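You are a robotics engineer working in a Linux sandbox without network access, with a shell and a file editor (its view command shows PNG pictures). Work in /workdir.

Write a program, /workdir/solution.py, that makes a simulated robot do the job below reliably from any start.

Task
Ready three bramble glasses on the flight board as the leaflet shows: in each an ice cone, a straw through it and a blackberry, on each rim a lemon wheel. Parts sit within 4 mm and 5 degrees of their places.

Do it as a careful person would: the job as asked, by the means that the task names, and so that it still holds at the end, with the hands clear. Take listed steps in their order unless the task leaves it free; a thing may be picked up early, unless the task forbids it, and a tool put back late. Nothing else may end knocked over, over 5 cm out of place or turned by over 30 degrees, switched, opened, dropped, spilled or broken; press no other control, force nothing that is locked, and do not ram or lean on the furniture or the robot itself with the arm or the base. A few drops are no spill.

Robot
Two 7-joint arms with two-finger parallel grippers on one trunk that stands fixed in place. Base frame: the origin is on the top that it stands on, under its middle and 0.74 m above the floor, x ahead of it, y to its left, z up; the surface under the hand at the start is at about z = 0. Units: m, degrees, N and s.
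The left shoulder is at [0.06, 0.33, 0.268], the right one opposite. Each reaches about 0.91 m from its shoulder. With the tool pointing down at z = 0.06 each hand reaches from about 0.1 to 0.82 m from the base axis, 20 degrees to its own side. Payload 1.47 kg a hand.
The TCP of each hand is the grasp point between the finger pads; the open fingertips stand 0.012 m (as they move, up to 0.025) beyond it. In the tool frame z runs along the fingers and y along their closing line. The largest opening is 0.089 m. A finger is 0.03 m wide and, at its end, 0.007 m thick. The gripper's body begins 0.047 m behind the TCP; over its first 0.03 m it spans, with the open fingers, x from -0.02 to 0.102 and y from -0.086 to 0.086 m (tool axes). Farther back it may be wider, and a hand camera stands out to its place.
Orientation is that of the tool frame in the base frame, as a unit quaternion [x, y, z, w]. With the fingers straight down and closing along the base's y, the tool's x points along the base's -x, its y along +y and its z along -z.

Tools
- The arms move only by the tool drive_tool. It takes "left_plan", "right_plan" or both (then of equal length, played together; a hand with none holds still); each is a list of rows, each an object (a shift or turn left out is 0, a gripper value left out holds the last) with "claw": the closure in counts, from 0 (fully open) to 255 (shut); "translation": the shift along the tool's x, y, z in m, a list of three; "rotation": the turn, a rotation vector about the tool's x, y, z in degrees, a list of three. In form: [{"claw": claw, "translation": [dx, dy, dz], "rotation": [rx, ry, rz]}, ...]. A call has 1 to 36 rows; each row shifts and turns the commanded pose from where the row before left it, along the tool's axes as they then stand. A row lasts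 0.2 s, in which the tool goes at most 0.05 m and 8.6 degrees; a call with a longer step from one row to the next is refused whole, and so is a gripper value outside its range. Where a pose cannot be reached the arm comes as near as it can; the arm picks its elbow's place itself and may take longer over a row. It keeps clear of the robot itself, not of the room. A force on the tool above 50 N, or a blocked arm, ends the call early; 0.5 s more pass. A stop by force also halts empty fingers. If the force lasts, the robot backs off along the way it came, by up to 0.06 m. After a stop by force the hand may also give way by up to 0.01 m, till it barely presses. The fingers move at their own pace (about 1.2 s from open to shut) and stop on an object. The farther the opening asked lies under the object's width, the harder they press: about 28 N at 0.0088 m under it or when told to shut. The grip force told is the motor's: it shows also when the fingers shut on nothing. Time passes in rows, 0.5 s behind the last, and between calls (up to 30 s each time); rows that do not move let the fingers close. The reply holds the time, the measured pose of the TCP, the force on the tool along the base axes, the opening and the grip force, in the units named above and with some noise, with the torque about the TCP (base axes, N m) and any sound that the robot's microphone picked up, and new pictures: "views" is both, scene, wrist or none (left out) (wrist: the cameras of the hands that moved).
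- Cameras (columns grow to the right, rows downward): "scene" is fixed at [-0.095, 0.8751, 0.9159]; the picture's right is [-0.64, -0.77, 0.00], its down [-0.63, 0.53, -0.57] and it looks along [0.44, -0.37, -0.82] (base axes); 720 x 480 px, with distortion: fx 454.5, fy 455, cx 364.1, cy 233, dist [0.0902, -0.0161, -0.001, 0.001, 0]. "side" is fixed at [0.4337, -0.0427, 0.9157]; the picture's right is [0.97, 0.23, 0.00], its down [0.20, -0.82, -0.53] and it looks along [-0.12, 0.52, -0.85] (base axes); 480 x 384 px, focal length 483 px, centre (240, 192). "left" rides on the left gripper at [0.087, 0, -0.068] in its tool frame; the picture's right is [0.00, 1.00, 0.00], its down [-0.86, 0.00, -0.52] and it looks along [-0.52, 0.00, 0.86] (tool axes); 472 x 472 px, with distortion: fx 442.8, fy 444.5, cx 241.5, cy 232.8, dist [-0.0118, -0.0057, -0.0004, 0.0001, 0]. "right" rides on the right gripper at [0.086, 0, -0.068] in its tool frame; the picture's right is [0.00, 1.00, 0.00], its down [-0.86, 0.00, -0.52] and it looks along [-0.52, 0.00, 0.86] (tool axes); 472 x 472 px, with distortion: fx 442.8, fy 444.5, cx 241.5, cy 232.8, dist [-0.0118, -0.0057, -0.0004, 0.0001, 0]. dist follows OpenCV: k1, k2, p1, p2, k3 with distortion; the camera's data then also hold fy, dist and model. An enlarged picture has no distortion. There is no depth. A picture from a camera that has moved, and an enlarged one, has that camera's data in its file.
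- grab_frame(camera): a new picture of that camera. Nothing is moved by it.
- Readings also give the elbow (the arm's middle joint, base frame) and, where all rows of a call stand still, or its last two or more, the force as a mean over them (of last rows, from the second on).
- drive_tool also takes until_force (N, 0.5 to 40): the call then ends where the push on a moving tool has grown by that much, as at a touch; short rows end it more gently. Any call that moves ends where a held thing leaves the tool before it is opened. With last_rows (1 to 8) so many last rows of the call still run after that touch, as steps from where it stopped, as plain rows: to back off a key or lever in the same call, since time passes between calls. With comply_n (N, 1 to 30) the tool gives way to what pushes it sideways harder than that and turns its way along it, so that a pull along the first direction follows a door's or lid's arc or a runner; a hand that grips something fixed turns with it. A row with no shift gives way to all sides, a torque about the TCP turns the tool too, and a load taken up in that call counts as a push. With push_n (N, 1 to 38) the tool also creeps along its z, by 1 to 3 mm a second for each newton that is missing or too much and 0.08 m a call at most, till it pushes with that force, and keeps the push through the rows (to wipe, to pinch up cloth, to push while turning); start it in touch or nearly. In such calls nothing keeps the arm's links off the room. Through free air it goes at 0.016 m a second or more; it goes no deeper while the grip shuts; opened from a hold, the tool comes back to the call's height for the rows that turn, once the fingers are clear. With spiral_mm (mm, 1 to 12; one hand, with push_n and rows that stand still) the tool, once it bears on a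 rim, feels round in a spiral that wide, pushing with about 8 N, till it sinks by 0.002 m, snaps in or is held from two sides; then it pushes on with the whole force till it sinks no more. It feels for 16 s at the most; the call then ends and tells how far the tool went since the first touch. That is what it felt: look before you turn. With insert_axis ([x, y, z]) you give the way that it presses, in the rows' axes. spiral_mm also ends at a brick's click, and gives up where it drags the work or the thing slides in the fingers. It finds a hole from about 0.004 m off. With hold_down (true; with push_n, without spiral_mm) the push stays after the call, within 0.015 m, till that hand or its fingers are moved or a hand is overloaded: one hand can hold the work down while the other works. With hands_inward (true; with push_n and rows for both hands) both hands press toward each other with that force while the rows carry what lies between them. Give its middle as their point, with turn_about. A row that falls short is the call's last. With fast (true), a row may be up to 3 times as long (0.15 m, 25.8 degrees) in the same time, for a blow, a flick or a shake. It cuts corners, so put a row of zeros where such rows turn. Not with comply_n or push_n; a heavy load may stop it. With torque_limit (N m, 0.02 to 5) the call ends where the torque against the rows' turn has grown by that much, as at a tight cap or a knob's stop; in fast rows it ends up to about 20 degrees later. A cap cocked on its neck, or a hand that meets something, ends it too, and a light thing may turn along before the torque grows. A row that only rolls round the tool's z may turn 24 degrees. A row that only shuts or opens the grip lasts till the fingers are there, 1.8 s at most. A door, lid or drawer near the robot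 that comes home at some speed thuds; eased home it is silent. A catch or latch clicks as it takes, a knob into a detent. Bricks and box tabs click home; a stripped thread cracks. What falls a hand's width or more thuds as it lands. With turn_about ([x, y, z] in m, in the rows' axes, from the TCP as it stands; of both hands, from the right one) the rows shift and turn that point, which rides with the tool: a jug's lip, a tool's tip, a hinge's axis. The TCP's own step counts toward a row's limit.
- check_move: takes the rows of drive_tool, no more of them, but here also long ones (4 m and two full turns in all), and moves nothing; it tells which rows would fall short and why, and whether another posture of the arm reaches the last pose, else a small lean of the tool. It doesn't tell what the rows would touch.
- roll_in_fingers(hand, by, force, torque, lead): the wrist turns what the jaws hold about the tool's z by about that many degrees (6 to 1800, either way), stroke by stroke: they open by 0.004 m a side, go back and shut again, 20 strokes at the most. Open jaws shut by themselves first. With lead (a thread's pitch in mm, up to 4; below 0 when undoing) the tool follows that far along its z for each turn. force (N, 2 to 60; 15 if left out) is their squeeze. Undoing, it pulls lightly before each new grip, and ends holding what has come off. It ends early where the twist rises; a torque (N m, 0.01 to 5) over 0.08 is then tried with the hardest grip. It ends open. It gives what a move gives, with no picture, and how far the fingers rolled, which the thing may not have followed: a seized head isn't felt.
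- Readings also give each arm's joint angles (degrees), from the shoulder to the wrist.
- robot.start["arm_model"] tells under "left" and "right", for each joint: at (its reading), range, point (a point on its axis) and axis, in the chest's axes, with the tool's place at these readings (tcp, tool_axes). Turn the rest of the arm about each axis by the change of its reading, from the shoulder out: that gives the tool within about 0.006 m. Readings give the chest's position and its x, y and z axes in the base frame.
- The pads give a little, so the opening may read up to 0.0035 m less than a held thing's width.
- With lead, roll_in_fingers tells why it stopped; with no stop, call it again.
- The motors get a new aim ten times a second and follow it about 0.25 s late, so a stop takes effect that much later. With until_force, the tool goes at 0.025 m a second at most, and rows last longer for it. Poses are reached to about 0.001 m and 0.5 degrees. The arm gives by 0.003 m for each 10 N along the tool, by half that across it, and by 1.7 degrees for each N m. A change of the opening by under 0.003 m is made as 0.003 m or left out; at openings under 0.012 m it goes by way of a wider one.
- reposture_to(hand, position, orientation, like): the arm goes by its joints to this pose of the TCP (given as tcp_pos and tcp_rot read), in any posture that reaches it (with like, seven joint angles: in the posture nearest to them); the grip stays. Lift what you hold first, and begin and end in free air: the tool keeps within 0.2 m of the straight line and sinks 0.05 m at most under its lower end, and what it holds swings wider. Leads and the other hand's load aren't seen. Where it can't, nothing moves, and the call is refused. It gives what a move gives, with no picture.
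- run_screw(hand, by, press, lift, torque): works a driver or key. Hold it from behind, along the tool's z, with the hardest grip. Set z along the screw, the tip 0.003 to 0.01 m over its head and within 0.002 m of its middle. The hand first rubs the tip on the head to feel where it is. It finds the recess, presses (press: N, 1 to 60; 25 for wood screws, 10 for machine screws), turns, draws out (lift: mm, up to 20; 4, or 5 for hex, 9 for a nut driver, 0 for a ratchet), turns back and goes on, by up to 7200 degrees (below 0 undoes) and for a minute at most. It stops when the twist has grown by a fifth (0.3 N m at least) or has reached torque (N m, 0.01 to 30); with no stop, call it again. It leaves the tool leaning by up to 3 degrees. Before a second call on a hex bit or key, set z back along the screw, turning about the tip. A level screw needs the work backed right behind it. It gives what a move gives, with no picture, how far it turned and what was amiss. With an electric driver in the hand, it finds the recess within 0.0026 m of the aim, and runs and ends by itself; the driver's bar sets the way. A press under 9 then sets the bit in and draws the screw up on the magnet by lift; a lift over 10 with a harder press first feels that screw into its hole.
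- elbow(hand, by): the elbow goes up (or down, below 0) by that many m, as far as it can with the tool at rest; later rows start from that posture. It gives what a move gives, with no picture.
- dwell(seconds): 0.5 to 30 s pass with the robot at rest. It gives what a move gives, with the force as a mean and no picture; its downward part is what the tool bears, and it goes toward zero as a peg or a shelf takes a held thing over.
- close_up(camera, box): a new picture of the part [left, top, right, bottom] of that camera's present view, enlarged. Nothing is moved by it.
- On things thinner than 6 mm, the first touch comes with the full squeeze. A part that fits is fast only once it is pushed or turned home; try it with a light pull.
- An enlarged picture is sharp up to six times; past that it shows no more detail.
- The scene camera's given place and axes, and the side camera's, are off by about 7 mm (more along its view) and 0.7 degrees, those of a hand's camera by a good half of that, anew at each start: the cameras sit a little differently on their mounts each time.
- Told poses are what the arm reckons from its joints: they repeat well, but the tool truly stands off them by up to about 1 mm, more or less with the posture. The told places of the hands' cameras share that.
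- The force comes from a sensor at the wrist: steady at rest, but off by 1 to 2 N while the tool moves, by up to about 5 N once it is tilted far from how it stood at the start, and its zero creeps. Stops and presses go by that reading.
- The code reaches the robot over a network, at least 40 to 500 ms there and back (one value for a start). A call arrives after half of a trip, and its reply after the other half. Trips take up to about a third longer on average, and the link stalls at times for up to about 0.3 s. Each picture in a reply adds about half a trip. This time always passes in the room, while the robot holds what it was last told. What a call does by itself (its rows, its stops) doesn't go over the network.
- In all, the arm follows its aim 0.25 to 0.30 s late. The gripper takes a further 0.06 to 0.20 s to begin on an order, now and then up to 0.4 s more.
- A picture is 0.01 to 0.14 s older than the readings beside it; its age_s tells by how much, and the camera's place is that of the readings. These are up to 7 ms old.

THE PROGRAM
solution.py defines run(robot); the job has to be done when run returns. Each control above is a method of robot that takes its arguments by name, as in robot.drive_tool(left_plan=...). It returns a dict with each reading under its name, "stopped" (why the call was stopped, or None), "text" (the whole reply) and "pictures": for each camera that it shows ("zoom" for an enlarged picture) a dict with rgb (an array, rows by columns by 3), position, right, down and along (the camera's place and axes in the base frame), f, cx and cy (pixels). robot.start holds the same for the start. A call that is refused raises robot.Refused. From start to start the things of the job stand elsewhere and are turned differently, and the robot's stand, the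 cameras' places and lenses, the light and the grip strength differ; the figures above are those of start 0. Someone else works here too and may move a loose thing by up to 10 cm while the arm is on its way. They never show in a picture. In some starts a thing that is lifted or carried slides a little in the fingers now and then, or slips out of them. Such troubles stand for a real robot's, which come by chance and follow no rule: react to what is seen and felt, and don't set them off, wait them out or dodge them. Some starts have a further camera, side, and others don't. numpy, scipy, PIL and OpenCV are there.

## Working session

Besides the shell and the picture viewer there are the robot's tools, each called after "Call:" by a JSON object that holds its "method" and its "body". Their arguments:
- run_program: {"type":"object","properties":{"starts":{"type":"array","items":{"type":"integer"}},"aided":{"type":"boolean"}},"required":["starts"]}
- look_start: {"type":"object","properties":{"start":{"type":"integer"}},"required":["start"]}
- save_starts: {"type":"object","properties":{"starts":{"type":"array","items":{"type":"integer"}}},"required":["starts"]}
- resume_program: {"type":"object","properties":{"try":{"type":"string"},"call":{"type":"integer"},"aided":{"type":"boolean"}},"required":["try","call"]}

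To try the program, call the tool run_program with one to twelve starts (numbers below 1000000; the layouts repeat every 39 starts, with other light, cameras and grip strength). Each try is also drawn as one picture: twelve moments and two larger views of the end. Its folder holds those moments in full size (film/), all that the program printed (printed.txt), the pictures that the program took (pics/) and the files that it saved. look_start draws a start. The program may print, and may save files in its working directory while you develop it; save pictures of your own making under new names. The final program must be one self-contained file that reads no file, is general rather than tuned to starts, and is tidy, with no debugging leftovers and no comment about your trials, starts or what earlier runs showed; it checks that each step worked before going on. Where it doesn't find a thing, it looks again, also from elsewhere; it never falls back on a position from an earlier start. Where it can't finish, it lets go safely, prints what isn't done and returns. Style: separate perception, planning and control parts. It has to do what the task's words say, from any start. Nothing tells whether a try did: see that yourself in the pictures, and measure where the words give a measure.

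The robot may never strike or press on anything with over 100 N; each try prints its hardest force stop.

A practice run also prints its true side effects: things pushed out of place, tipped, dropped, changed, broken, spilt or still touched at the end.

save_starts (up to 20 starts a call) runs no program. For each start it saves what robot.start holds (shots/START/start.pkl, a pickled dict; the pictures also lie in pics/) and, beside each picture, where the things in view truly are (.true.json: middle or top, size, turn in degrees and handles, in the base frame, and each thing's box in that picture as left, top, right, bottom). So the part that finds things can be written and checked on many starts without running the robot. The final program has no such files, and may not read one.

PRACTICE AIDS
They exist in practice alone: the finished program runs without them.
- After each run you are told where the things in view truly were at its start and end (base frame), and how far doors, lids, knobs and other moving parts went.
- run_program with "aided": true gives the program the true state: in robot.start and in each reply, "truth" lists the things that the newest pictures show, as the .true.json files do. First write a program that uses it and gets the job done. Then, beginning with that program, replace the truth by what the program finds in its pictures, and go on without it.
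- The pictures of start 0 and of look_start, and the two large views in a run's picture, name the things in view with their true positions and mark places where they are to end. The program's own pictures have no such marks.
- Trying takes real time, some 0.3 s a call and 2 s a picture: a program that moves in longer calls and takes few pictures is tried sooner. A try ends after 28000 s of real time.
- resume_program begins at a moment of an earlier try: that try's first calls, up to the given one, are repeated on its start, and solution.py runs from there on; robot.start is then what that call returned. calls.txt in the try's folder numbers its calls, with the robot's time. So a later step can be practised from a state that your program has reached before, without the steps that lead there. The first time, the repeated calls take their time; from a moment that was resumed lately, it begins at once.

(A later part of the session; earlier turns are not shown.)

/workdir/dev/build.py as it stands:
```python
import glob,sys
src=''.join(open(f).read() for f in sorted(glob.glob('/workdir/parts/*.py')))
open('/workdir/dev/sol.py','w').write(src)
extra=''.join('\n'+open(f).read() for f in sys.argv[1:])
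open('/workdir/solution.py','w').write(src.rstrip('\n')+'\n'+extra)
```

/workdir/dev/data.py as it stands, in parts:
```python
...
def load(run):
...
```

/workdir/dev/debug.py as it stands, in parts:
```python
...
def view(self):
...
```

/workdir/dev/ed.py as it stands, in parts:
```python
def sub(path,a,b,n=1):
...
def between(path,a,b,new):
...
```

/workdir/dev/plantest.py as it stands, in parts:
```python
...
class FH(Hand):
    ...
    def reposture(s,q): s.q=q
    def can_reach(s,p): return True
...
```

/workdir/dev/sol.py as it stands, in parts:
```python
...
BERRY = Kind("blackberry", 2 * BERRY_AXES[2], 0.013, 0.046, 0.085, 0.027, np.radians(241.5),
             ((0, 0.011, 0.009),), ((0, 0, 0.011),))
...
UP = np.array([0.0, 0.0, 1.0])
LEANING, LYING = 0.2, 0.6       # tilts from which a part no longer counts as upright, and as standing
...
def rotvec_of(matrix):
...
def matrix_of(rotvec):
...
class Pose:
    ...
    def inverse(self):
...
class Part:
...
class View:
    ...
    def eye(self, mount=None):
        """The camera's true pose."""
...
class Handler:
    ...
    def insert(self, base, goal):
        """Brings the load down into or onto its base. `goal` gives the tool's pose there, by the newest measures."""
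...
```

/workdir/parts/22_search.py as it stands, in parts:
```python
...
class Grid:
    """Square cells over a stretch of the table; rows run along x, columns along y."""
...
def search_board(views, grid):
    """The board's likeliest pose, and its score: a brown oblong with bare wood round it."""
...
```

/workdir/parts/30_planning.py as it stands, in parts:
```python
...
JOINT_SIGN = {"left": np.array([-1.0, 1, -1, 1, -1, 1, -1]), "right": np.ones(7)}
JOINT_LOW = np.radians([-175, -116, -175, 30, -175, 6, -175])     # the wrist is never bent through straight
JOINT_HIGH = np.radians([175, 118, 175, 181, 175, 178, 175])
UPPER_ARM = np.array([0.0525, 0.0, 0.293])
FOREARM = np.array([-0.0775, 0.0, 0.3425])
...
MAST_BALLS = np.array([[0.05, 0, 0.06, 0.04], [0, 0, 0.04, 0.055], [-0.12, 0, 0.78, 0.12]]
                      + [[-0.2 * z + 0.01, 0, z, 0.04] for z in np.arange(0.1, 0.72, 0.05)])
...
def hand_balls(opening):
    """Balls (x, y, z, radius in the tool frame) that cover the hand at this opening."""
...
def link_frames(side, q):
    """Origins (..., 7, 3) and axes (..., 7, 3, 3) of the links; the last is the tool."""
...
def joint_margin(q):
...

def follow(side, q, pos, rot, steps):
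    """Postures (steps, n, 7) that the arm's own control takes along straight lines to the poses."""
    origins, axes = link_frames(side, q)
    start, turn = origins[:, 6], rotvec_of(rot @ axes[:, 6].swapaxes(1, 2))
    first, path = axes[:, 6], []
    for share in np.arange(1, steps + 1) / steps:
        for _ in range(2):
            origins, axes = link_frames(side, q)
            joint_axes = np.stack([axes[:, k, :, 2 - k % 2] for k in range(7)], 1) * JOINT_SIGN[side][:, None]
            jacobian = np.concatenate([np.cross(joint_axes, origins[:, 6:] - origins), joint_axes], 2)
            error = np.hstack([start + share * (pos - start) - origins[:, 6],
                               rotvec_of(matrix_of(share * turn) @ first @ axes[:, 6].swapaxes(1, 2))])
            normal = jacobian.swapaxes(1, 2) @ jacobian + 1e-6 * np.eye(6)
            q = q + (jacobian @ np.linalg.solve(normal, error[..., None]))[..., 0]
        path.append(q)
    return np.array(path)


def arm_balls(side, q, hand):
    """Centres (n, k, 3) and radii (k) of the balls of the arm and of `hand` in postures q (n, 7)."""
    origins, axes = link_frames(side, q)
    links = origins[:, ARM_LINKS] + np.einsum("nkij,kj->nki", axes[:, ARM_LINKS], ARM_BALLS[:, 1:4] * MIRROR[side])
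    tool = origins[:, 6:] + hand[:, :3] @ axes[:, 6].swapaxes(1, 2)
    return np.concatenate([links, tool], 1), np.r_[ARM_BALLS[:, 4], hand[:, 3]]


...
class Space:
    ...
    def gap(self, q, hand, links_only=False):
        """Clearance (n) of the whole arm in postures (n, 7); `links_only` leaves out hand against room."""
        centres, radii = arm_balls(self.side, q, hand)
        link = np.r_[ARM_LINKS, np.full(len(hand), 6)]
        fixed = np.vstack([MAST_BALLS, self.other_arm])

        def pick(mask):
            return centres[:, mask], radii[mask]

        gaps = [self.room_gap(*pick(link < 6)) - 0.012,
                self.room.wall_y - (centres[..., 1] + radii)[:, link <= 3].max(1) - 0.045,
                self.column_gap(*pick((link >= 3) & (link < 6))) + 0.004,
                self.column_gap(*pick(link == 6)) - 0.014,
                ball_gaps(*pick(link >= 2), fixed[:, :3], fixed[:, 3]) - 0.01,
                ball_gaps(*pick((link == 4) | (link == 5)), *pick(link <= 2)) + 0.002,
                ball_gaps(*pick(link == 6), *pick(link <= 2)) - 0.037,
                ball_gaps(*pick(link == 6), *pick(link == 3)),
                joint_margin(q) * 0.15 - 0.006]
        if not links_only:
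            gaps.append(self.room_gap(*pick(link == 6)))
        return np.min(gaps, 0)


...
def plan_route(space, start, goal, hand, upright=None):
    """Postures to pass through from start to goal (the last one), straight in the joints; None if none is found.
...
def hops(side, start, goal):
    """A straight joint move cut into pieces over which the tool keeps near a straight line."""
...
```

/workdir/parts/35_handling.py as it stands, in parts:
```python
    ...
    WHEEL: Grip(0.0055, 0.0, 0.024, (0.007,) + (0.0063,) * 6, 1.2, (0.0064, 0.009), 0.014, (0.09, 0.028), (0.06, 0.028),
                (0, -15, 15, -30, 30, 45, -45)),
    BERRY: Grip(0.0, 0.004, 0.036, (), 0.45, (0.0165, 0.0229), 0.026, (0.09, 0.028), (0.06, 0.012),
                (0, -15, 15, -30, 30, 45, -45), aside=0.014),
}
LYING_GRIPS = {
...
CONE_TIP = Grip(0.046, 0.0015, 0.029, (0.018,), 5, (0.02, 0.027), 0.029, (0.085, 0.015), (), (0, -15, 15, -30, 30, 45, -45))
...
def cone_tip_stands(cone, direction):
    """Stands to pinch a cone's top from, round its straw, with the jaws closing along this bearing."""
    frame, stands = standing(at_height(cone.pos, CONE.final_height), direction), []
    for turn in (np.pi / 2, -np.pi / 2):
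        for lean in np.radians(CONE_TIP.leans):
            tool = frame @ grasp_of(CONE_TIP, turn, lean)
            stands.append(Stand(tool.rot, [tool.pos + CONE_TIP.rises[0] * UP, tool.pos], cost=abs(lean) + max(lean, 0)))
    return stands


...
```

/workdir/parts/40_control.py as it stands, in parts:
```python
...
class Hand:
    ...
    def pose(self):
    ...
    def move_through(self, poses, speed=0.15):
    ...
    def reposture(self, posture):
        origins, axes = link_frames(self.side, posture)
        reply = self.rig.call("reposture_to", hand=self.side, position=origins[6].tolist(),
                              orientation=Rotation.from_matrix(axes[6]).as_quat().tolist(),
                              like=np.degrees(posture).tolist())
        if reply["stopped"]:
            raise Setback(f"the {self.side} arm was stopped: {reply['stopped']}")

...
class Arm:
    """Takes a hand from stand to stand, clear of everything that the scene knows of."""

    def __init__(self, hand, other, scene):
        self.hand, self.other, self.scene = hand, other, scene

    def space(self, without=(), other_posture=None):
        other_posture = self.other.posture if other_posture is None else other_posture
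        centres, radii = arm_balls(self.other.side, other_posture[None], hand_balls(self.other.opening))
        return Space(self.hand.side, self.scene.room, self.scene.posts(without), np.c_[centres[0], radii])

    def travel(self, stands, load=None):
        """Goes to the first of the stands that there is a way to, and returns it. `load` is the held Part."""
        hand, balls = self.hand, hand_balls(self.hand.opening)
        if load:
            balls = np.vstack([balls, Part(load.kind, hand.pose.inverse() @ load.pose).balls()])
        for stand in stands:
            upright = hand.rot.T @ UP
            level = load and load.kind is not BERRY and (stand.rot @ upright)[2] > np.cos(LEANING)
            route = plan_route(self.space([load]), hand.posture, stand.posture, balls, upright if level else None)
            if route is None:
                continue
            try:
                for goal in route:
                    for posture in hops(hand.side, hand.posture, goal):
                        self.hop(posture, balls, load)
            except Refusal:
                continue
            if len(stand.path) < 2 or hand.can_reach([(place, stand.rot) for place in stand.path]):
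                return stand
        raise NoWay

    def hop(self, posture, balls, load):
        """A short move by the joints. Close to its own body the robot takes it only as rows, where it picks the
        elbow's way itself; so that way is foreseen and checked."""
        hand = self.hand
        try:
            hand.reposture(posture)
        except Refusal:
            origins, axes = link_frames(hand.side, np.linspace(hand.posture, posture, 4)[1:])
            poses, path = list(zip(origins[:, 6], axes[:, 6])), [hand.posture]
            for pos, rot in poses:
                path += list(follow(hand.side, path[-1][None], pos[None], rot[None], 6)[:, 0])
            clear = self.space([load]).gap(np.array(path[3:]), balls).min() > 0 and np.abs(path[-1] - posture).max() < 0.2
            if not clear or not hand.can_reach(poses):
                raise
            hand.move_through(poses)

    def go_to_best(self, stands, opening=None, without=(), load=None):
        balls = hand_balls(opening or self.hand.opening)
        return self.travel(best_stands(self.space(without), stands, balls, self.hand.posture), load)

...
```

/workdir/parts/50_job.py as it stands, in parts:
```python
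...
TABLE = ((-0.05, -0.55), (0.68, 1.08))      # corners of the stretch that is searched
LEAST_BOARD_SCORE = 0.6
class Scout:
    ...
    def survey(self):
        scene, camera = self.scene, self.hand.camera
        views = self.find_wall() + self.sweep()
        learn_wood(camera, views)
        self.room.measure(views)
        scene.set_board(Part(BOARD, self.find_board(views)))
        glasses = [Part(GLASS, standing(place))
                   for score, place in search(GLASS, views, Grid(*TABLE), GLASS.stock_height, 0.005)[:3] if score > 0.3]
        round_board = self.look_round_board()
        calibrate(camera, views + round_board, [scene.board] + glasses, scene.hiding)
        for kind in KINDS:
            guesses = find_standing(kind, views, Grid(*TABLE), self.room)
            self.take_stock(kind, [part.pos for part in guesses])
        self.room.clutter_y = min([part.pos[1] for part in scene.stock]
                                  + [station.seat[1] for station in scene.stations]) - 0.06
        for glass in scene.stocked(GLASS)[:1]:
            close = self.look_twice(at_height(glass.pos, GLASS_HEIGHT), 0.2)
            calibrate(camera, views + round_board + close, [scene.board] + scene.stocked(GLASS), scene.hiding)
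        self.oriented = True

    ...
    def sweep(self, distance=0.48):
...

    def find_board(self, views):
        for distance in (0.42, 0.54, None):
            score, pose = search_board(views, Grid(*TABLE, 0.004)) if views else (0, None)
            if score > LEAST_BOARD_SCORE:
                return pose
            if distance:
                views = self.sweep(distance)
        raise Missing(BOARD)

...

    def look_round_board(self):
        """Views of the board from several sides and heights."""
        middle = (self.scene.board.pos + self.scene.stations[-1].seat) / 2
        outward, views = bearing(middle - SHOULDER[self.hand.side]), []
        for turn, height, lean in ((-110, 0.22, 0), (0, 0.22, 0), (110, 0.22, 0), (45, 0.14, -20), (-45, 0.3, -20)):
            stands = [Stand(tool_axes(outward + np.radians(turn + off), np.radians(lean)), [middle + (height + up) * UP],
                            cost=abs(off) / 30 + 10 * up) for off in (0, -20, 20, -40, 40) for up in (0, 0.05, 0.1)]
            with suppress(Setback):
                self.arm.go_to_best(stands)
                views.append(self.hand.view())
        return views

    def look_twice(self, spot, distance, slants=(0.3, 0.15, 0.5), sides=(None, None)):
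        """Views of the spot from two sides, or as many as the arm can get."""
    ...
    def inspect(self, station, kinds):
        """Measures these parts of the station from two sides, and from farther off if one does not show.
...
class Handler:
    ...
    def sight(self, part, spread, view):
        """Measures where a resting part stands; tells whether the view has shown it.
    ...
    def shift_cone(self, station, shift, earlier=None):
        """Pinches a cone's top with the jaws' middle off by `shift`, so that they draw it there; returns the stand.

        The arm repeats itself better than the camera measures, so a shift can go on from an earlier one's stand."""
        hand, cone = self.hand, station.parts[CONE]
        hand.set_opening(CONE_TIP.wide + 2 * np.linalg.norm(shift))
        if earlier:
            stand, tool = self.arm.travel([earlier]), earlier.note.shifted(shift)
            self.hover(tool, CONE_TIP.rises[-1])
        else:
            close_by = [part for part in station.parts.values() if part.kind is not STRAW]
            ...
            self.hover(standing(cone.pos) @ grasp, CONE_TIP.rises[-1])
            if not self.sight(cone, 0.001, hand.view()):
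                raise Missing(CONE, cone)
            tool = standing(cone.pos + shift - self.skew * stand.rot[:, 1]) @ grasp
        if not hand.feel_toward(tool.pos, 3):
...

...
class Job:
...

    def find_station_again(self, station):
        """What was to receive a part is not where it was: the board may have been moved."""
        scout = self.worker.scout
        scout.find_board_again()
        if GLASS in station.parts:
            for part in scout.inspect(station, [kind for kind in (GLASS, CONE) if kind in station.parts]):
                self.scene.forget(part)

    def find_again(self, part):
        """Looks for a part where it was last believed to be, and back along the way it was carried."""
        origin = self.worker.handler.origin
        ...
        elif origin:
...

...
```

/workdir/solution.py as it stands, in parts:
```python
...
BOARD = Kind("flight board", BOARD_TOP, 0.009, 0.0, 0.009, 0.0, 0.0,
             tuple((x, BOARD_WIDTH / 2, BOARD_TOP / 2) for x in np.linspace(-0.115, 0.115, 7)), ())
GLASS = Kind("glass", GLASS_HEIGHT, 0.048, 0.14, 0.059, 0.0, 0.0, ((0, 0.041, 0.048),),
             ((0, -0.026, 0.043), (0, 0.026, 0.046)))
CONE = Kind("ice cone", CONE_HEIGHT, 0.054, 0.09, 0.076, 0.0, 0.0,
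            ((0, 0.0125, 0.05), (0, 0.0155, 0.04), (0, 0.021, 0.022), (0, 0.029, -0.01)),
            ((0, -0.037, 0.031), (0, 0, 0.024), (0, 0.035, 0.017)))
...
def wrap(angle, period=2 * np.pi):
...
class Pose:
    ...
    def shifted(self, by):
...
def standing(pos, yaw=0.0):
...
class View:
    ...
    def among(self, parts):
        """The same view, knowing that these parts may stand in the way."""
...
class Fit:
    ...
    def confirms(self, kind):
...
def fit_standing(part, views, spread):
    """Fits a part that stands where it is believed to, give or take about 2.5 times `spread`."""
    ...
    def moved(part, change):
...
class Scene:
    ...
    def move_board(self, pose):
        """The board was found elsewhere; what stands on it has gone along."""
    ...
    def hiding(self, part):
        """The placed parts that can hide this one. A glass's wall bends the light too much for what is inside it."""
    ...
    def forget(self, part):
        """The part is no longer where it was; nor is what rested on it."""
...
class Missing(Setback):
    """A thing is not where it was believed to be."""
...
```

```bash
cd /workdir && cp -r parts parts_bak_060 && cat dev/ed.py && cat > /tmp/e1.py <<'E'
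import sys; sys.path.insert(0,'/workdir/dev')
from ed import *
P='parts/30_planning.py'
sub(P,'''UPPER_ARM = np.array([0.0525''','''JOINT_REST = np.radians([0, 19, 0, 86, 0, 51, 0])
REST_PULL = 0.058       # the share by which the robot draws a posture toward its rest, as far as the tool's pose allows
MOST_RISE = 0.2         # of the wrist over the elbow; beyond it, the robot does not keep to the posture asked for
UPPER_ARM = np.array([0.0525''')
between(P,'def follow(side, q, pos, rot, steps):','def arm_balls(','''def jacobians(side, origins, axes):
    """How the tool shifts and turns with each joint (n, 7, 6), for these link frames."""
    joint_axes = np.stack([axes[:, k, :, 2 - k % 2] for k in range(7)], 1) * JOINT_SIGN[side][:, None]
    return np.concatenate([np.cross(joint_axes, origins[:, 6:] - origins), joint_axes], 2)


def posture_to_ask(side, q):
    """The posture to ask the robot for, such that its pull toward the rest brings it to q."""
    free = np.linalg.svd(jacobians(side, *link_frames(side, q[None]))[0])[0][:, 6]
    return np.clip(q - REST_PULL * free * (free @ (JOINT_REST - q)), JOINT_LOW, JOINT_HIGH)


def follow(side, q, pos, rot, steps):
    """Postures (steps, n, 7) that the arm's own control takes along straight lines to the poses."""
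    origins, axes = link_frames(side, q)
    start, turn = origins[:, 6], rotvec_of(rot @ axes[:, 6].swapaxes(1, 2))
    first, path = axes[:, 6], []
    for share in np.arange(1, steps + 1) / steps:
        for _ in range(2):
            origins, axes = link_frames(side, q)
            jacobian = jacobians(side, origins, axes)
            error = np.hstack([start + share * (pos - start) - origins[:, 6],
                               rotvec_of(matrix_of(share * turn) @ first @ axes[:, 6].swapaxes(1, 2))])
            normal = jacobian.swapaxes(1, 2) @ jacobian + 1e-6 * np.eye(6)
            q = q + (jacobian @ np.linalg.solve(normal, error[..., None]))[..., 0]
        path.append(q)
    return np.array(path)


def follow_through(side, q, poses):
    """The postures (n, 7) that the arm's own control takes from q through the poses."""
    path = [q]
    for pos, rot in poses:
        path += list(follow(side, path[-1][None], pos[None], rot[None], 6)[:, 0])
    return np.array(path)


''')
sub(P,'''        fixed = np.vstack([MAST_BALLS, self.other_arm])
''','''        fixed = np.vstack([MAST_BALLS, self.other_arm])
        heights = link_frames(self.side, q)[0][..., 2]
''')
sub(P,'''                joint_margin(q) * 0.15 - 0.006]''','''                joint_margin(q) * 0.15 - 0.006,
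                MOST_RISE - (heights[:, 4] - heights[:, 3])]''')
C='parts/40_control.py'
sub(C,'like=np.degrees(posture).tolist())','like=np.degrees(posture_to_ask(self.side, posture)).tolist())')
between(C,'    def travel(self, stands, load=None):','    def go_to_best(','''    def travel(self, stands, load=None):
        """Goes to the first of the stands that there is a way to, and returns it. `load` is the held Part."""
        hand, space, balls = self.hand, self.space([load]), hand_balls(self.hand.opening)
        if load:
            balls = np.vstack([balls, Part(load.kind, hand.pose.inverse() @ load.pose).balls()])
        for stand in stands:
            upright = hand.rot.T @ UP
            level = load and load.kind is not BERRY and (stand.rot @ upright)[2] > np.cos(LEANING)
            with suppress(Refusal):
                if self.reach(stand.posture, space, balls, upright if level else None) and self.can_work(stand, space):
                    return stand
        raise NoWay

    def reach(self, goal, space, balls, upright):
        """Goes to the posture, if there is a route. Where the robot strays from that, the rest is planned anew."""
        hand = self.hand
        for _ in range(3):
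            route = plan_route(space, hand.posture, goal, balls, upright)
            if route is None:
                break
            steps = [q for a, b in zip([hand.posture] + route, route) for q in hops(hand.side, a, b)]
            for posture in steps:
                self.hop(posture, space, balls)
                if posture is steps[-1]:
                    return True
                if np.abs(hand.posture - posture).max() > self.STRAYED:
                    break
        return False

    def hop(self, posture, space, balls):
        """A short move by the joints. Close to its own body the robot takes it only as rows, where it picks the
        elbow's way itself; so that way is foreseen and checked."""
        hand = self.hand
        try:
            hand.reposture(posture)
        except Refusal:
            origins, axes = link_frames(hand.side, np.linspace(hand.posture, posture, 4)[1:])
            poses = list(zip(origins[:, 6], axes[:, 6]))
            path = follow_through(hand.side, hand.posture, poses)
            clear = space.gap(path[3:], balls).min() > 0 and np.abs(path[-1] - posture).max() < 0.2
            if not clear or not hand.can_reach(poses):
                raise
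            hand.move_through(poses)

    def can_work(self, stand, space):
        """Whether the arm can go along the stand's path from the posture that it has really taken."""
        hand, poses = self.hand, [(place, stand.rot) for place in stand.path]
        if len(poses) < 2:
            return True
        path = follow_through(hand.side, hand.posture, poses)
        return space.gap(path, hand_balls(hand.opening), links_only=True).min() > -0.012 and hand.can_reach(poses)

''')
sub(C,'''    """Takes a hand from stand to stand, clear of everything that the scene knows of."""
''','''    """Takes a hand from stand to stand, clear of everything that the scene knows of."""
    STRAYED = 0.15      # a joint that is farther than this from what was asked
''')
E
python3 /tmp/e1.py && python3 dev/build.py dev/debug.py && (python3 dev/plantest.py 34 35 22 4 7 > /tmp/p1.txt & python3 dev/plantest.py 12 36 5 26 17 > /tmp/p2.txt; wait; cat /tmp/p1.txt /tmp/p2.txt)
```

```text
def sub(path,a,b,n=1):
    path='/workdir/'+path; s=open(path).read(); assert s.count(a)>=1,(path,a); open(path,'w').write(s.replace(a,b,n))
def between(path,a,b,new):
    path='/workdir/'+path; s=open(path).read(); i=s.index(a); j=s.index(b,i+1) if b else len(s); open(path,'w').write(s[:i]+new+s[j:])
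34 | l-30 l15 l-15 | l15 l-15 l0 | l15 l15 l15 | l0 l0 l-15 | l0 l45 l-15 80s
35 | l-30 l30 l-30 | l-15 l0 l0 | l15 l0 l0 | l-15 l0 l0 | l45 l45 r-15 26s
22 | l-42 l0 l0 | l15 l0 l0 | l15 l15 l15 | l0 l0 l0 | l-30 TWOFLATS r15 r15 32s
4 | l-30 l-30 l-30 | l15 l0 l0 | l15 l0 l0 | l-15 l0 l0 | l45 l45 l15 21s
7 | l-15 l0 l0 | l15 l0 l0 | l0 l0 l0 | l-15 l0 l0 | l-15 l15 l15 23s
12 | l-30 l-30 l0 | l15 l0 l0 | l15 l15 l15 | l0 l0 l0 | l45 r-15 r15 31s
36 | l-15 l0 l0 | l-15 l0 l0 | l0 l0 l0 | l0 l0 l0 | l45 l-15 l15 21s
5 | l0 l30 l-42 | l0 l0 l-15 | l15 l15 l15 | l0 l0 l0 | l-15 l-15 l-15 29s
26 | l-30 l0 l0 | l15 l0 l0 | l15 l15 r0 | r-15 r0 r0 | r45 r-15 r15 30s
17 | l-15 l0 l-15 | l-15 l0 l0 | l0 l0 l0 | l0 l0 l0 | l45 l-15 l15 20s
```

```bash
cd /workdir && grep -h -B1 -A1 "shift_cone.*UNCONF" runs/05*/log.txt | cut -c1-170 | head -30; sed -n '/^class Fit/,/^def /p' parts/23_fit.py; grep -n "LEAST_QUALITY\|STEEP_ENOUGH" parts/*.py | head; sed -n '/^def search_board/,/^def /p' parts/22_search.py
```

```text
 468   SHIFT [ 1.5  0.9 -0. ]  skews [-0.9 -1.1 -0.9]
 477   v93 shift_cone standing ice cone q 0.60 sh 0.15 UNCONFIRMED moved [-0.4 -0.4  0. ] tilt 0.0 ERR [ 0.3 -0.4  0.1] tilt 0
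 477   SETBACK in shift_cone Missing a ice cone was not found
--
 672   SHIFT [ 0.6  0.5 -0. ]  skews [-0.9 -1.1 -0.9 -0.9]
 680   v172 shift_cone standing ice cone q 0.00 sh 0.00 UNCONFIRMED moved [0. 0. 0.] tilt 0.0 ERR [ 0.6 -0.7  0.5] tilt 0
 680   SETBACK in shift_cone Missing a ice cone was not found
--
 813   travel cost 3.7 shift_cone
 817   v160 shift_cone standing ice cone q 0.00 sh 0.00 UNCONFIRMED moved [0. 0. 0.] tilt 0.0 ERR [-0.3 -0.5 -0.1] tilt 0
 817   SETBACK in shift_cone Missing a ice cone was not found
--
 983   travel cost 3.7 shift_cone
 987   v235 shift_cone standing ice cone q 0.00 sh 0.00 UNCONFIRMED moved [0. 0. 0.] tilt 0.0 ERR [-0.1 -0.6  0. ] tilt 0
 987   SETBACK in shift_cone Missing a ice cone was not found
--
1153   travel cost 3.7 shift_cone
1157   v310 shift_cone standing ice cone q 0.00 sh 0.00 UNCONFIRMED moved [0. 0. 0.] tilt 0.0 ERR [-0.1 -0.5 -0. ] tilt 0
1157   SETBACK in shift_cone Missing a ice cone was not found
--
1323   travel cost 3.7 shift_cone
1327   v385 shift_cone standing ice cone q 0.00 sh 0.00 UNCONFIRMED moved [0. 0. 0.] tilt 0.0 ERR [-0.1 -0.3 -0. ] tilt 0
1327   SETBACK in shift_cone Missing a ice cone was not found
--
1493   travel cost 3.7 shift_cone
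1497   v460 shift_cone standing ice cone q 0.00 sh 0.00 UNCONFIRMED moved [0. 0. 0.] tilt 0.0 ERR [-0.3 -0.5 -0.1] tilt 0
1497   SETBACK in shift_cone Missing a ice cone was not found
--
1663   travel cost 3.7 shift_cone
1667   v535 shift_cone standing ice cone q 0.00 sh 0.00 UNCONFIRMED moved [0. 0. 0.] tilt 0.0 ERR [-0.  -0.4 -0. ] tilt 0
class Fit:
    pose: Pose
    quality: float      # how well the pictures show the outline there, 0 to 1
    shown: float        # the share of the outline that the best picture has in view
    matches: list       # (trace, pixels found, weights)

    def confirms(self, kind):
        return self.shown > LEAST_SHOWN[kind] and self.quality > LEAST_QUALITY[kind]

    def refutes(self, kind):
        """Whether the place is in view and clearly does not show the part."""
        return self.shown > LEAST_SHOWN[kind] and self.quality < 0.65 * LEAST_QUALITY[kind]


def fit_outline(traces_of, views, start, freedoms, searched=3, pivot=None):
parts/23_fit.py:117:LEAST_QUALITY = {BOARD: 0.2, GLASS: 0.28, CONE: 0.26, STRAW: 0.42, WHEEL: 0.36, BERRY: 0.35}
parts/23_fit.py:119:STEEP_ENOUGH = 1.05     # a flatter line of sight shows neither a glass's rim nor a shift on the table well
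parts/23_fit.py:144:        return self.shown > LEAST_SHOWN[kind] and self.quality > LEAST_QUALITY[kind]
parts/23_fit.py:148:        return self.shown > LEAST_SHOWN[kind] and self.quality < 0.65 * LEAST_QUALITY[kind]
parts/23_fit.py:239:    freedoms = [slide(across, 0.001)] + [slide(along, 0.001)] * bool(view.slant(part.pos) < STEEP_ENOUGH)
parts/24_find.py:104:        if room.admits(place) and fit.quality > 0.6 * LEAST_QUALITY[kind]:
parts/50_job.py:210:        if part.kind is GLASS and slant > STEEP_ENOUGH:
def search_board(views, grid):
    """The board's likeliest pose, and its score: a brown oblong with bare wood round it."""
    brown, wood = (fused([grid.warp(view, view.channel(name), BOARD_TOP) for view in views]) for name in ("brown", "wood"))
    x, y = grid.offsets(0.2)
    best = (-np.inf, None)
    for yaw in np.radians(np.arange(0.0, 180, 3)):
        out = np.maximum(np.abs(x * np.cos(yaw) + y * np.sin(yaw)) - BOARD_LENGTH / 2,
                         np.abs(y * np.cos(yaw) - x * np.sin(yaw)) - BOARD_WIDTH / 2)
        inside, border = out < 0, (out > 0.003) & (out < 0.02)
        kernel = (inside / inside.sum() - border / border.sum()).astype(np.float32)
        score = cv2.filter2D((brown - wood / 2).astype(np.float32), -1, kernel)
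        index = np.unravel_index(score.argmax(), score.shape)
        if score[index] > best[0]:
            best = (float(score[index]), standing(at_height(grid.places(index), BOARD_TOP / 2), yaw))
    return best
```

```bash
cd /workdir && cat > /tmp/e2.py <<'E'
import sys; sys.path.insert(0,'/workdir/dev')
from ed import *
J='parts/50_job.py'
sub(J,'''            if not self.sight(cone, 0.001, hand.view()):
                raise Missing(CONE, cone)
            tool = standing''','''            view, glass = hand.view(), station.parts[GLASS]
            if not self.sight(cone, 0.001, view):       # the straw hides it; so it is reckoned from the glass
                before = glass.pos
                self.sight(glass, 0.001, view)
                cone.pose = cone.pose.shifted(glass.pos - before)
            tool = standing''')
between(J,'    def find_board(self, views):','    def look_round_board','''    def find_board(self, views, grid, least_score):
        for distance in (0.42, 0.54, None):
            score, pose = search_board(views, grid) if views else (0, None)
            if score > least_score:
                return pose
            if distance:
                views = self.sweep(distance)
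        raise Missing(BOARD)

    def find_board_again(self):
        """Looks near where the board was. What stands on it by now hides much of it."""
        board = self.scene.board
        views = self.look_twice(board.pos, 0.5)
        found = self.find_board(views, Grid(board.pos[:2] - 0.32, board.pos[:2] + 0.32, 0.004), 0.55 * LEAST_BOARD_SCORE)
        found = standing(found.pos, board.pose.yaw + wrap(found.yaw - board.pose.yaw, np.pi))
        views += self.look_twice(found.pos, 0.4)
        fit = fit_standing(Part(BOARD, found), [view.among(self.scene.hiding(board)) for view in views], 0.005)
        if not fit.confirms(BOARD):
            raise Missing(BOARD)
        self.scene.move_board(fit.pose)

''')
sub(J,'self.find_board(views)))','self.find_board(views, Grid(*TABLE, 0.004), LEAST_BOARD_SCORE)))')
between(J,'    def find_station_again','    def find_again','''    def find_station_again(self, station):
        """What was to receive a part is not where it was: it may have been pushed, or the board may have been moved."""
        scout, kinds = self.worker.scout, [kind for kind in (GLASS, CONE) if kind in station.parts]
        if kinds and not scout.inspect(station, kinds):
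            return
        scout.find_board_again()
        for part in scout.inspect(station, kinds) if kinds else []:
            self.scene.forget(part)

''')
H='parts/35_handling.py'
sub(H,'(0, -15, 15, -30, 30, 45, -45))\n\n\ndef grip_of','(0, -15, 15, -30, 30, -45, 45))\n\n\ndef grip_of')
sub(H,'''        for lean in np.radians(CONE_TIP.leans):''','''        for rank, lean in enumerate(np.radians(CONE_TIP.leans)):''')
sub(H,'cost=abs(lean) + max(lean, 0)))','cost=0.3 * rank))')
E
python3 /tmp/e2.py && python3 dev/build.py dev/debug.py && sed -n '/^class Grid/,/^def /p' parts/22_search.py | head -40; python3 -c "
import ast;ast.parse(open('solution.py').read())"
```

```text
class Grid:
    """Square cells over a stretch of the table; rows run along x, columns along y."""

    def __init__(self, low, high, cell=0.0015):
        self.low, self.cell = np.array(low[:2], float), cell
        self.shape = tuple(np.ceil((np.array(high[:2]) - self.low) / cell).astype(int))

    def places(self, index):
        return self.low + self.cell * np.asarray(index)

    def warp(self, view, image, z):
        """The picture as it falls on the level plane at height z."""
        eye = view.eye()
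        plane = np.array([[0, self.cell, 0], [self.cell, 0, 0], at_height(self.low, z) - eye.pos]).T
        return cv2.warpPerspective(image, view.lens @ eye.rot.T @ plane, self.shape[::-1], borderValue=np.nan,
                                   flags=cv2.INTER_LINEAR | cv2.WARP_INVERSE_MAP)

    def offsets(self, reach):
        steps = np.arange(-int(reach / self.cell) - 1, int(reach / self.cell) + 2) * self.cell
        return np.meshgrid(steps, steps, indexing="ij")

    def ring(self, inner, outer):
        radius = np.hypot(*self.offsets(outer))
        return (ramp(radius - inner, -self.cell / 2, self.cell / 2) if inner else 1) * ramp(
            radius - outer, self.cell / 2, -self.cell / 2)

    def mean(self, plan, kernel, least=0.7):
        """The plan's mean under the kernel, where at least that share of it was seen."""
        kernel, seen = (kernel / kernel.sum()).astype(np.float32), np.isfinite(plan)
        total, share = (cv2.filter2D(p.astype(np.float32), -1, kernel, borderType=cv2.BORDER_CONSTANT)
                        for p in (np.where(seen, plan, 0), seen))
        return np.where(share > least, total / np.maximum(share, least), np.nan)

    def ring_mean(self, plan, inner, outer, least=0.7):
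        return self.mean(plan, self.ring(inner, outer), least)

    def widest(self, plan, radius):
        """The greatest value within the radius; NaN stays."""
        grown = cv2.dilate(np.nan_to_num(plan, nan=-9.0).astype(np.float32), (self.ring(0, radius) > 0.5).astype(np.uint8))
        return np.where(np.isfinite(plan), grown, np.nan)
```

Call:
{"method": "run_program", "body": {"starts": [73,74,61,43], "aided": true}}

```text
start 73: the program ran to its end; ended at 1726 s after 1287 calls; force stops 0; side effects: none; picture: runs/061_start73/film.png
truly, at the start (base frame, m): flight board middle [0.149, 0.166, 0.009], turned 2.0 degrees; serving glass middle [0.174, 0.021, 0.048], turned 62.0 degrees; ice cone middle [0.144, -0.175, 0.054], turned -87.0 degrees; purple straw middle [0.308, -0.32, 0.088], turned -72.0 degrees; garnish blackberry middle [0.419, 0.061, 0.013], turned 1.0 degrees; lemon wheel middle [0.449, 0.235, 0.032], turned 0.0 degrees; serving glass middle [0.333, 0.319, 0.048], turned 42.0 degrees; ice cone middle [0.234, -0.17, 0.054], turned -17.0 degrees; purple straw middle [0.35, -0.306, 0.088], turned -72.0 degrees; garnish blackberry middle [0.427, 0.016, 0.013], turned 10.0 degrees; lemon wheel middle [0.449, 0.19, 0.032], turned 0.0 degrees; serving glass middle [0.296, 0.459, 0.048], turned 39.0 degrees; ice cone middle [0.323, -0.164, 0.054], turned 53.0 degrees; purple straw middle [0.393, -0.292, 0.088], turned -72.0 degrees; garnish blackberry middle [0.436, -0.029, 0.013], turned 19.0 degrees; lemon wheel middle [0.449, 0.145, 0.032], turned 0.0 degrees
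truly, at the end (base frame, m): flight board middle [0.149, 0.167, 0.009], turned 2.0 degrees; serving glass middle [0.04, 0.163, 0.059], turned -11.0 degrees; ice cone middle [0.041, 0.163, 0.076], turned 137.0 degrees; purple straw middle [0.041, 0.164, 0.106], turned 97.0 degrees; garnish blackberry middle [0.053, 0.186, 0.085], turned -23.0 degrees; lemon wheel middle [0.226, 0.148, 0.105], turned 37.0 degrees; serving glass middle [0.151, 0.165, 0.059], turned -45.0 degrees; ice cone middle [0.153, 0.164, 0.076], turned -11.0 degrees; purple straw middle [0.152, 0.166, 0.106], turned -129.0 degrees; garnish blackberry middle [0.162, 0.19, 0.085], turned -28.0 degrees; lemon wheel middle [0.119, 0.143, 0.105], turned -143.0 degrees; serving glass middle [0.257, 0.171, 0.059], turned -49.0 degrees; ice cone middle [0.258, 0.171, 0.076], turned 109.0 degrees; purple straw middle [0.258, 0.172, 0.106], turned -102.0 degrees; garnish blackberry middle [0.267, 0.197, 0.084], turned -16.0 degrees; lemon wheel middle [0.008, 0.14, 0.105], turned -143.0 degrees
All three glasses are ready.

start 74: the program ran to its end; ended at 1307 s after 1129 calls; force stops 0; side effects: none; picture: runs/061_start74/film.png
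truly, at the start (base frame, m): flight board middle [0.215, 0.204, 0.009], turned -91.0 degrees; serving glass middle [0.06, 0.441, 0.048], turned 162.0 degrees; ice cone middle [0.237, -0.058, 0.054], turned -93.0 degrees; purple straw middle [0.252, -0.194, 0.088], turned -105.0 degrees; garnish blackberry middle [0.41, 0.136, 0.013], turned -10.0 degrees; lemon wheel middle [0.363, 0.294, 0.032], turned 20.0 degrees; serving glass middle [0.382, 0.401, 0.048], turned -103.0 degrees; ice cone middle [0.327, -0.062, 0.054], turned -23.0 degrees; purple straw middle [0.295, -0.206, 0.088], turned -105.0 degrees; garnish blackberry middle [0.41, 0.09, 0.013], turned -1.0 degrees; lemon wheel middle [0.379, 0.252, 0.032], turned 20.0 degrees; serving glass middle [0.378, 0.574, 0.048], turned 130.0 degrees; ice cone middle [0.416, -0.066, 0.054], turned 47.0 degrees; purple straw middle [0.339, -0.218, 0.088], turned -105.0 degrees; garnish blackberry middle [0.41, 0.044, 0.013], turned 8.0 degrees; lemon wheel middle [0.394, 0.21, 0.032], turned 20.0 degrees
truly, at the end (base frame, m): flight board middle [0.215, 0.204, 0.009], turned -91.0 degrees; serving glass middle [0.214, 0.203, 0.059], turned -3.0 degrees; ice cone middle [0.216, 0.316, 0.076], turned -73.0 degrees; purple straw middle [0.215, 0.316, 0.106], turned -91.0 degrees; garnish blackberry middle [0.193, 0.329, 0.087], turned -115.0 degrees; lemon wheel middle [0.239, 0.284, 0.105], turned 124.0 degrees; serving glass middle [0.217, 0.316, 0.059], turned 167.0 degrees; ice cone middle [0.214, 0.204, 0.076], turned 47.0 degrees; purple straw middle [0.213, 0.204, 0.106], turned -76.0 degrees; garnish blackberry middle [0.19, 0.215, 0.084], turned 59.0 degrees; lemon wheel middle [0.236, 0.171, 0.105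], turned -56.0 degrees; serving glass middle [0.213, 0.094, 0.059], turned 63.0 degrees; ice cone middle [0.213, 0.095, 0.076], turned 16.0 degrees; purple straw middle [0.212, 0.095, 0.106], turned -106.0 degrees; garnish blackberry middle [0.189, 0.107, 0.086], turned -120.0 degrees; lemon wheel middle [0.235, 0.062, 0.105], turned -56.0 degrees
All three glasses are ready.

start 61: the program ran to its end; ended at 1441 s after 1234 calls; force stops 0; side effects: none; picture: runs/061_start61/film.png
truly, at the start (base frame, m): flight board middle [0.169, 0.09, 0.009], turned 110.0 degrees; serving glass middle [0.16, 0.443, 0.048], turned 12.0 degrees; ice cone middle [0.241, -0.183, 0.054], turned -91.0 degrees; purple straw middle [0.279, -0.317, 0.088], turned -73.0 degrees; garnish blackberry middle [0.373, 0.029, 0.013], turned -30.0 degrees; lemon wheel middle [0.413, 0.199, 0.032], turned -7.0 degrees; serving glass middle [0.411, 0.29, 0.048], turned -90.0 degrees; ice cone middle [0.331, -0.183, 0.054], turned -21.0 degrees; purple straw middle [0.322, -0.304, 0.088], turned -73.0 degrees; garnish blackberry middle [0.357, -0.015, 0.013], turned -21.0 degrees; lemon wheel middle [0.407, 0.155, 0.032], turned -7.0 degrees; serving glass middle [0.341, 0.408, 0.048], turned -128.0 degrees; ice cone middle [0.421, -0.184, 0.054], turned 49.0 degrees; purple straw middle [0.365, -0.291, 0.088], turned -73.0 degrees; garnish blackberry middle [0.341, -0.058, 0.013], turned -12.0 degrees; lemon wheel middle [0.402, 0.11, 0.032], turned -7.0 degrees
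truly, at the end (base frame, m): flight board middle [0.169, 0.09, 0.009], turned 110.0 degrees; serving glass middle [0.132, 0.195, 0.059], turned -88.0 degrees; ice cone middle [0.131, 0.196, 0.076], turned 36.0 degrees; purple straw middle [0.13, 0.195, 0.106], turned -142.0 degrees; garnish blackberry middle [0.105, 0.199, 0.087], turned -99.0 degrees; lemon wheel middle [0.237, -0.034, 0.105], turned -35.0 degrees; serving glass middle [0.169, 0.089, 0.059], turned -75.0 degrees; ice cone middle [0.169, 0.088, 0.076], turned -24.0 degrees; purple straw middle [0.168, 0.088, 0.106], turned -127.0 degrees; garnish blackberry middle [0.143, 0.093, 0.085], turned 81.0 degrees; lemon wheel middle [0.164, 0.173, 0.105], turned -36.0 degrees; serving glass middle [0.206, -0.011, 0.059], turned -143.0 degrees; ice cone middle [0.204, -0.011, 0.076], turned 36.0 degrees; purple straw middle [0.205, -0.011, 0.106], turned -128.0 degrees; garnish blackberry middle [0.205, -0.096, 0.008], turned -2.0 degrees; lemon wheel middle [0.2, 0.066, 0.105], turned -36.0 degrees
Not done: the blackberry of seat 3 is missing.

start 43: the program ran to its end; ended at 1537 s after 1158 calls; force stops 0; side effects: none; picture: runs/061_start43/film.png
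truly, at the start (base frame, m): flight board middle [0.169, 0.519, 0.009], turned -162.0 degrees; serving glass middle [0.188, 0.879, 0.048], turned -179.0 degrees; ice cone middle [0.226, 0.24, 0.054], turned -93.0 degrees; purple straw middle [0.141, 0.104, 0.088], turned -106.0 degrees; garnish blackberry middle [0.401, 0.458, 0.013], turned -5.0 degrees; lemon wheel middle [0.408, 0.645, 0.032], turned 2.0 degrees; serving glass middle [0.338, 0.745, 0.048], turned -42.0 degrees; ice cone middle [0.316, 0.235, 0.054], turned -23.0 degrees; purple straw middle [0.184, 0.091, 0.088], turned -106.0 degrees; garnish blackberry middle [0.406, 0.412, 0.013], turned 4.0 degrees; lemon wheel middle [0.41, 0.6, 0.032], turned 2.0 degrees; serving glass middle [0.392, 0.874, 0.048], turned 80.0 degrees; ice cone middle [0.406, 0.231, 0.054], turned 47.0 degrees; purple straw middle [0.227, 0.078, 0.088], turned -106.0 degrees; garnish blackberry middle [0.41, 0.366, 0.013], turned 13.0 degrees; lemon wheel middle [0.412, 0.555, 0.032], turned 2.0 degrees
truly, at the end (base frame, m): flight board middle [0.169, 0.519, 0.009], turned -162.0 degrees; serving glass middle [0.17, 0.52, 0.059], turned -85.0 degrees; ice cone middle [0.062, 0.487, 0.076], turned 5.0 degrees; purple straw middle [0.063, 0.486, 0.106], turned -55.0 degrees; garnish blackberry middle [0.224, 0.492, 0.026], turned -166.0 degrees; lemon wheel middle [0.299, 0.585, 0.105], turned -127.0 degrees; serving glass middle [0.064, 0.487, 0.059], turned 81.0 degrees; ice cone middle [0.171, 0.519, 0.076], turned 34.0 degrees; purple straw middle [0.171, 0.518, 0.106], turned -29.0 degrees; garnish blackberry middle [0.06, 0.46, 0.085], turned -14.0 degrees; lemon wheel middle [0.195, 0.55, 0.105], turned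 52.0 degrees; serving glass middle [0.275, 0.554, 0.059], turned 150.0 degrees; ice cone middle [0.274, 0.553, 0.076], turned 95.0 degrees; purple straw middle [0.274, 0.553, 0.106], turned -42.0 degrees; garnish blackberry middle [0.165, 0.493, 0.086], turned -7.0 degrees; lemon wheel middle [0.087, 0.518, 0.105], turned -128.0 degrees
Not done: the blackberry of seat 3 is missing.
```

```bash
cd /workdir; dev/l.sh 061; for r in runs/061*; do echo $r $(grep -c BLOCK $r/log.txt) $(grep -c OFFPOST $r/log.txt); done; grep -h OFFPOST runs/061*/log.txt | awk 'NR%8==0' | cut -c1-150 | head -12
```

```text
## 061_start43
353 ice cone 1: redo[-0.1 0.3 -0.9] 0
463 straw -1: <514 check a ice cone n/f> redo[-1.3 2.4 -0.1] 0 ice cone [0. -2. -0.9] 0 redo[0. -2. -0.7] 0 straw [0.5 -0. -0.8] 0 <534 check a ice cone n/f> redo[-1.3 2.3 0.2] 0 ice cone [-0.1 -1.8 -0.2] 0 redo[-0. -2. -0.8] 0 straw [0.5 0.1 -0.8] 0 redo[0.4 -1.1 -0.6] 0 ice cone [0.1 -0.4 -0.6] 0
783 blackberry -1: <813 !! reposture_to None ['heard: thud'] [60.8 470. 330.]> <816 insert Dropped a part has slipped out of the fingers> redo[-0.6 -2.7 0.3] 0 blackberry [0. -0.4 0.] 15 UNSEEN ['blackberry'] <830 check a blackberry n/f> <836 EXAMINED False [-27. 332.5 26.] tilt 0> <841 EXAMINED False [78.3 441.8 25.3] tilt 0> <874 EXAMINED False [205.7 567.2 5.4] tilt 0> ...11 more
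1118 blackberry 1: <1118 bring NoWay the arm finds no way there> <1120 bring NoWay the arm finds no way there> <1122 bring NoWay the arm finds no way there> <1124 bring NoWay the arm finds no way there> <1126 bring NoWay the arm finds no way there> <1128 bring NoWay the arm finds no way there> <1130 bring NoWay the arm finds no way there> ...4 more
1140 review: redo[0.1 -0.9 -0.5] 0 straw [0.9 -1. -0.4] 0 lemon wheel [0. -0.9 0.] 0 redo[-0.2 0.2 -0.5] 0 straw [-0.8 0.3 -0.6] 0 lemon wheel [0.2 -0.5 -0.3] 0 <1158 UNDONE ['the blackberry of seat 3 is missing']>
end t=1537 cpu 103
FINAL blackberry [0 2 0] 38/-3 [1 0 1] 35/4 [-45 -34 -59] 62/25
## 061_start61
156 glass -1: <174 DROPPED drive_tool stopped in row 7 (left hand): the held t > <174 bring Dropped a part has slipped out of the fingers> <180 TRUE glass ['[132 195 59] 0', '[169 89 59] 0', '[341 408 48] 0', '[340 409 48] 0', '[342 406 48] 0']>
807 blackberry 0: redo[-0.1 -0.4 -0.2] 0 blackberry [0.8 -0.1 -0.3] 15
924 blackberry -1: <949 !! reposture_to None ['heard: thud'] [172.1 -6.1 254.]> <955 insert Dropped a part has slipped out of the fingers> redo[-1.5 0.3 0.1] 0 blackberry [0.3 -0.4 0.] 30 UNSEEN ['blackberry'] <969 check a blackberry n/f> <980 EXAMINED False [116.2 252.2 8.5] tilt 0> <995 EXAMINED False [194.3 81.2 21.4] tilt 0> <1000 EXAMINED False [153.5 207.2 8.5] tilt 0> ...21 more
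1216 review: redo[-0. -0.5 0.1] 0 straw [-0.9 0.5 -0.6] 1 lemon wheel [-0.4 0.3 0.3] 1 redo[0.6 0.3 0.1] 0 straw [0.3 -0.1 -0.5] 0 lemon wheel [-0.6 0.8 0.3] 0 <1234 UNDONE ['the blackberry of seat 3 is missing']>
end t=1441 cpu 109
FINAL ice cone [0 3 0] 0 [0 -2 0] 0 [-3 2 0] 0
FINAL blackberry [0 2 2] 25/-0 [1 -1 0] 18/-0 [-37 102 0] 18/-0
## 061_start73
62 glass -1: <80 DROPPED drive_tool stopped in row 5 (left hand): the held t > <80 bring Dropped a part has slipped out of the fingers> <94 TRUE glass ['[171 21 48] 0', '[333 319 48] 0', '[296 459 48] 0']> <106 bring a glass n/f> <116 TRUE glass ['[171 21 48] 0', '[333 319 48] 0', '[296 459 48] 0', '[213 -30 48] 0']>
249 ice cone -1: <301 DROPPED drive_tool stopped in row 7 (left hand): the held t > <301 bring Dropped a part has slipped out of the fingers> <312 TRUE ice cone ['[144 -174 54] 0', '[234 -170 54] 0', '[323 -164 54] 0', '[144 -173 54] 0', '[156 -182 54] 0']>
541 straw -1: redo[0.9 -1.1 -0.5] 1 ice cone [0.3 0.6 0.2] 0 redo[-0. -1. -0.4] 0 ice cone [0.4 0.3 -0.1] 0
627 straw 0: redo[-0.4 0.9 0.] 0 ice cone [0.8 -0.6 1.] 0
1006 blackberry 0: redo[2.5 -0.6 0.7] 0 blackberry [-0.1 -0. 0.6] 15
1109 blackberry 1: redo[1.1 -0.7 0.2] 0 blackberry [-2.9 1.4 -0.8] 15
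1260 review: redo[2.4 -0.8 -0.2] 0 straw [-0.6 1.1 -0.3] 0 lemon wheel [0.8 0.7 -0.2] 1 redo[1.4 -0.7 0.3] 0 straw [0.5 0.4 -0.5] 1 lemon wheel [0.3 0.1 1.1] 1
end t=1725 cpu 137
FINAL ice cone [-1 0 0] 0 [4 -3 0] 0 [2 0 0] 0
FINAL blackberry [-4 2 -1] 27/10 [1 -1 0] 29/-2 [2 -1 0] 46/3
## 061_start74
520 straw -1: redo[-0. 0.3 -0.9] 0 ice cone [0.1 -0.3 -0.7] 0
811 blackberry 0: redo[0.6 0.6 -0.3] 0 blackberry [-0.2 -1.1 -0.7] 15
946 blackberry -1: redo[0.1 0.6 -0.3] 0 blackberry [0.1 -0.2 2.4] 30 redo[0.4 0.6 -0.3] 0 blackberry [0.1 -0.3 0.5] 30
1106 review: redo[0.8 0.4 0.1] 0 straw [-1.7 0.1 -0.7] 0 lemon wheel [0.3 0.2 1.6] 1 redo[0.3 0.6 0.2] 0 straw [-1. 0.3 -0.8] 0 lemon wheel [-0. 0.4 -0.1] 1
end t=1307 cpu 73
runs/061_start43 0 40
runs/061_start61 0 52
runs/061_start73 0 40
runs/061_start74 0 41
  50   OFFPOSTURE [  2.9 -58.2  18.5 147.7   5.4  98.5 132. ] got [ 3.2  1.  -1.8  0.1 -1.4 -0.2  2.4]
 181   OFFPOSTURE [-52.3  -3.1   9.6 121.3 -13.8  69.2 -57.5] got [ 9.2 -0.1 -9.1  0.1 -0.4  0.1  0.4]
 608   OFFPOSTURE [-51.3 -55.7  -5.8 149.2  -2.8  81.6 -24.7] got [-2.8  0.   1.8  0.1  1.6 -0.1 -1.9]
 883   OFFPOSTURE [ -6.2 -59.3 -40.3 167.8 -38.1  63.8  16. ] got [ 2.2 -1.7 -1.9 -0.1 -2.4  1.5  1.9]
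1158   OFFPOSTURE [ 29.8 -59.3 -40.5 120.8 -35.8 107.5  44. ] got [ 5.4 -4.1 -0.3 -0.6 -2.9  3.5  3.8]
  71   OFFPOSTURE [  2.2 -29.3  -6.5 148.3 -16.8  68.1 124. ] got [ 3.6 -0.3 -3.3  0.  -1.7  0.4  1.6]
 330   OFFPOSTURE [50.1 22.4 14.7 90.3 -6.  68.  30.5] got [ 2.  -0.3 -2.5  0.1  1.1 -0.2 -1. ]
 650   OFFPOSTURE [  8.5 -60.3  34.9 142.   34.3  90.  -60.8] got [-3.2 -2.1  1.1 -0.1  1.9  1.9 -2.2]
 927   OFFPOSTURE [ 34.3   3.9  12.2 136.1  48.5  34.2 -99.9] got [-2.3  0.2  2.1 -0.2 -0.2  0.3  0.1]
1071   OFFPOSTURE [ 62.6  15.1  11.8 115.1  -9.   64.6 -15. ] got [-2.5  0.3  2.6 -0.2 -0.7  0.3  0.7]
1194   OFFPOSTURE [ 60.9  -5.3  12.3 122.2 -14.2  59.7  80. ] got [-2.8 -0.2  2.6  0.1  0.5 -0.3 -0.5]
  49   OFFPOSTURE [  70.6   42.7    4.8   42.4   -1.5   96.8 -136. ] got [-1.6  0.3  3.7 -0.3 -2.5  0.1  1. ]
```

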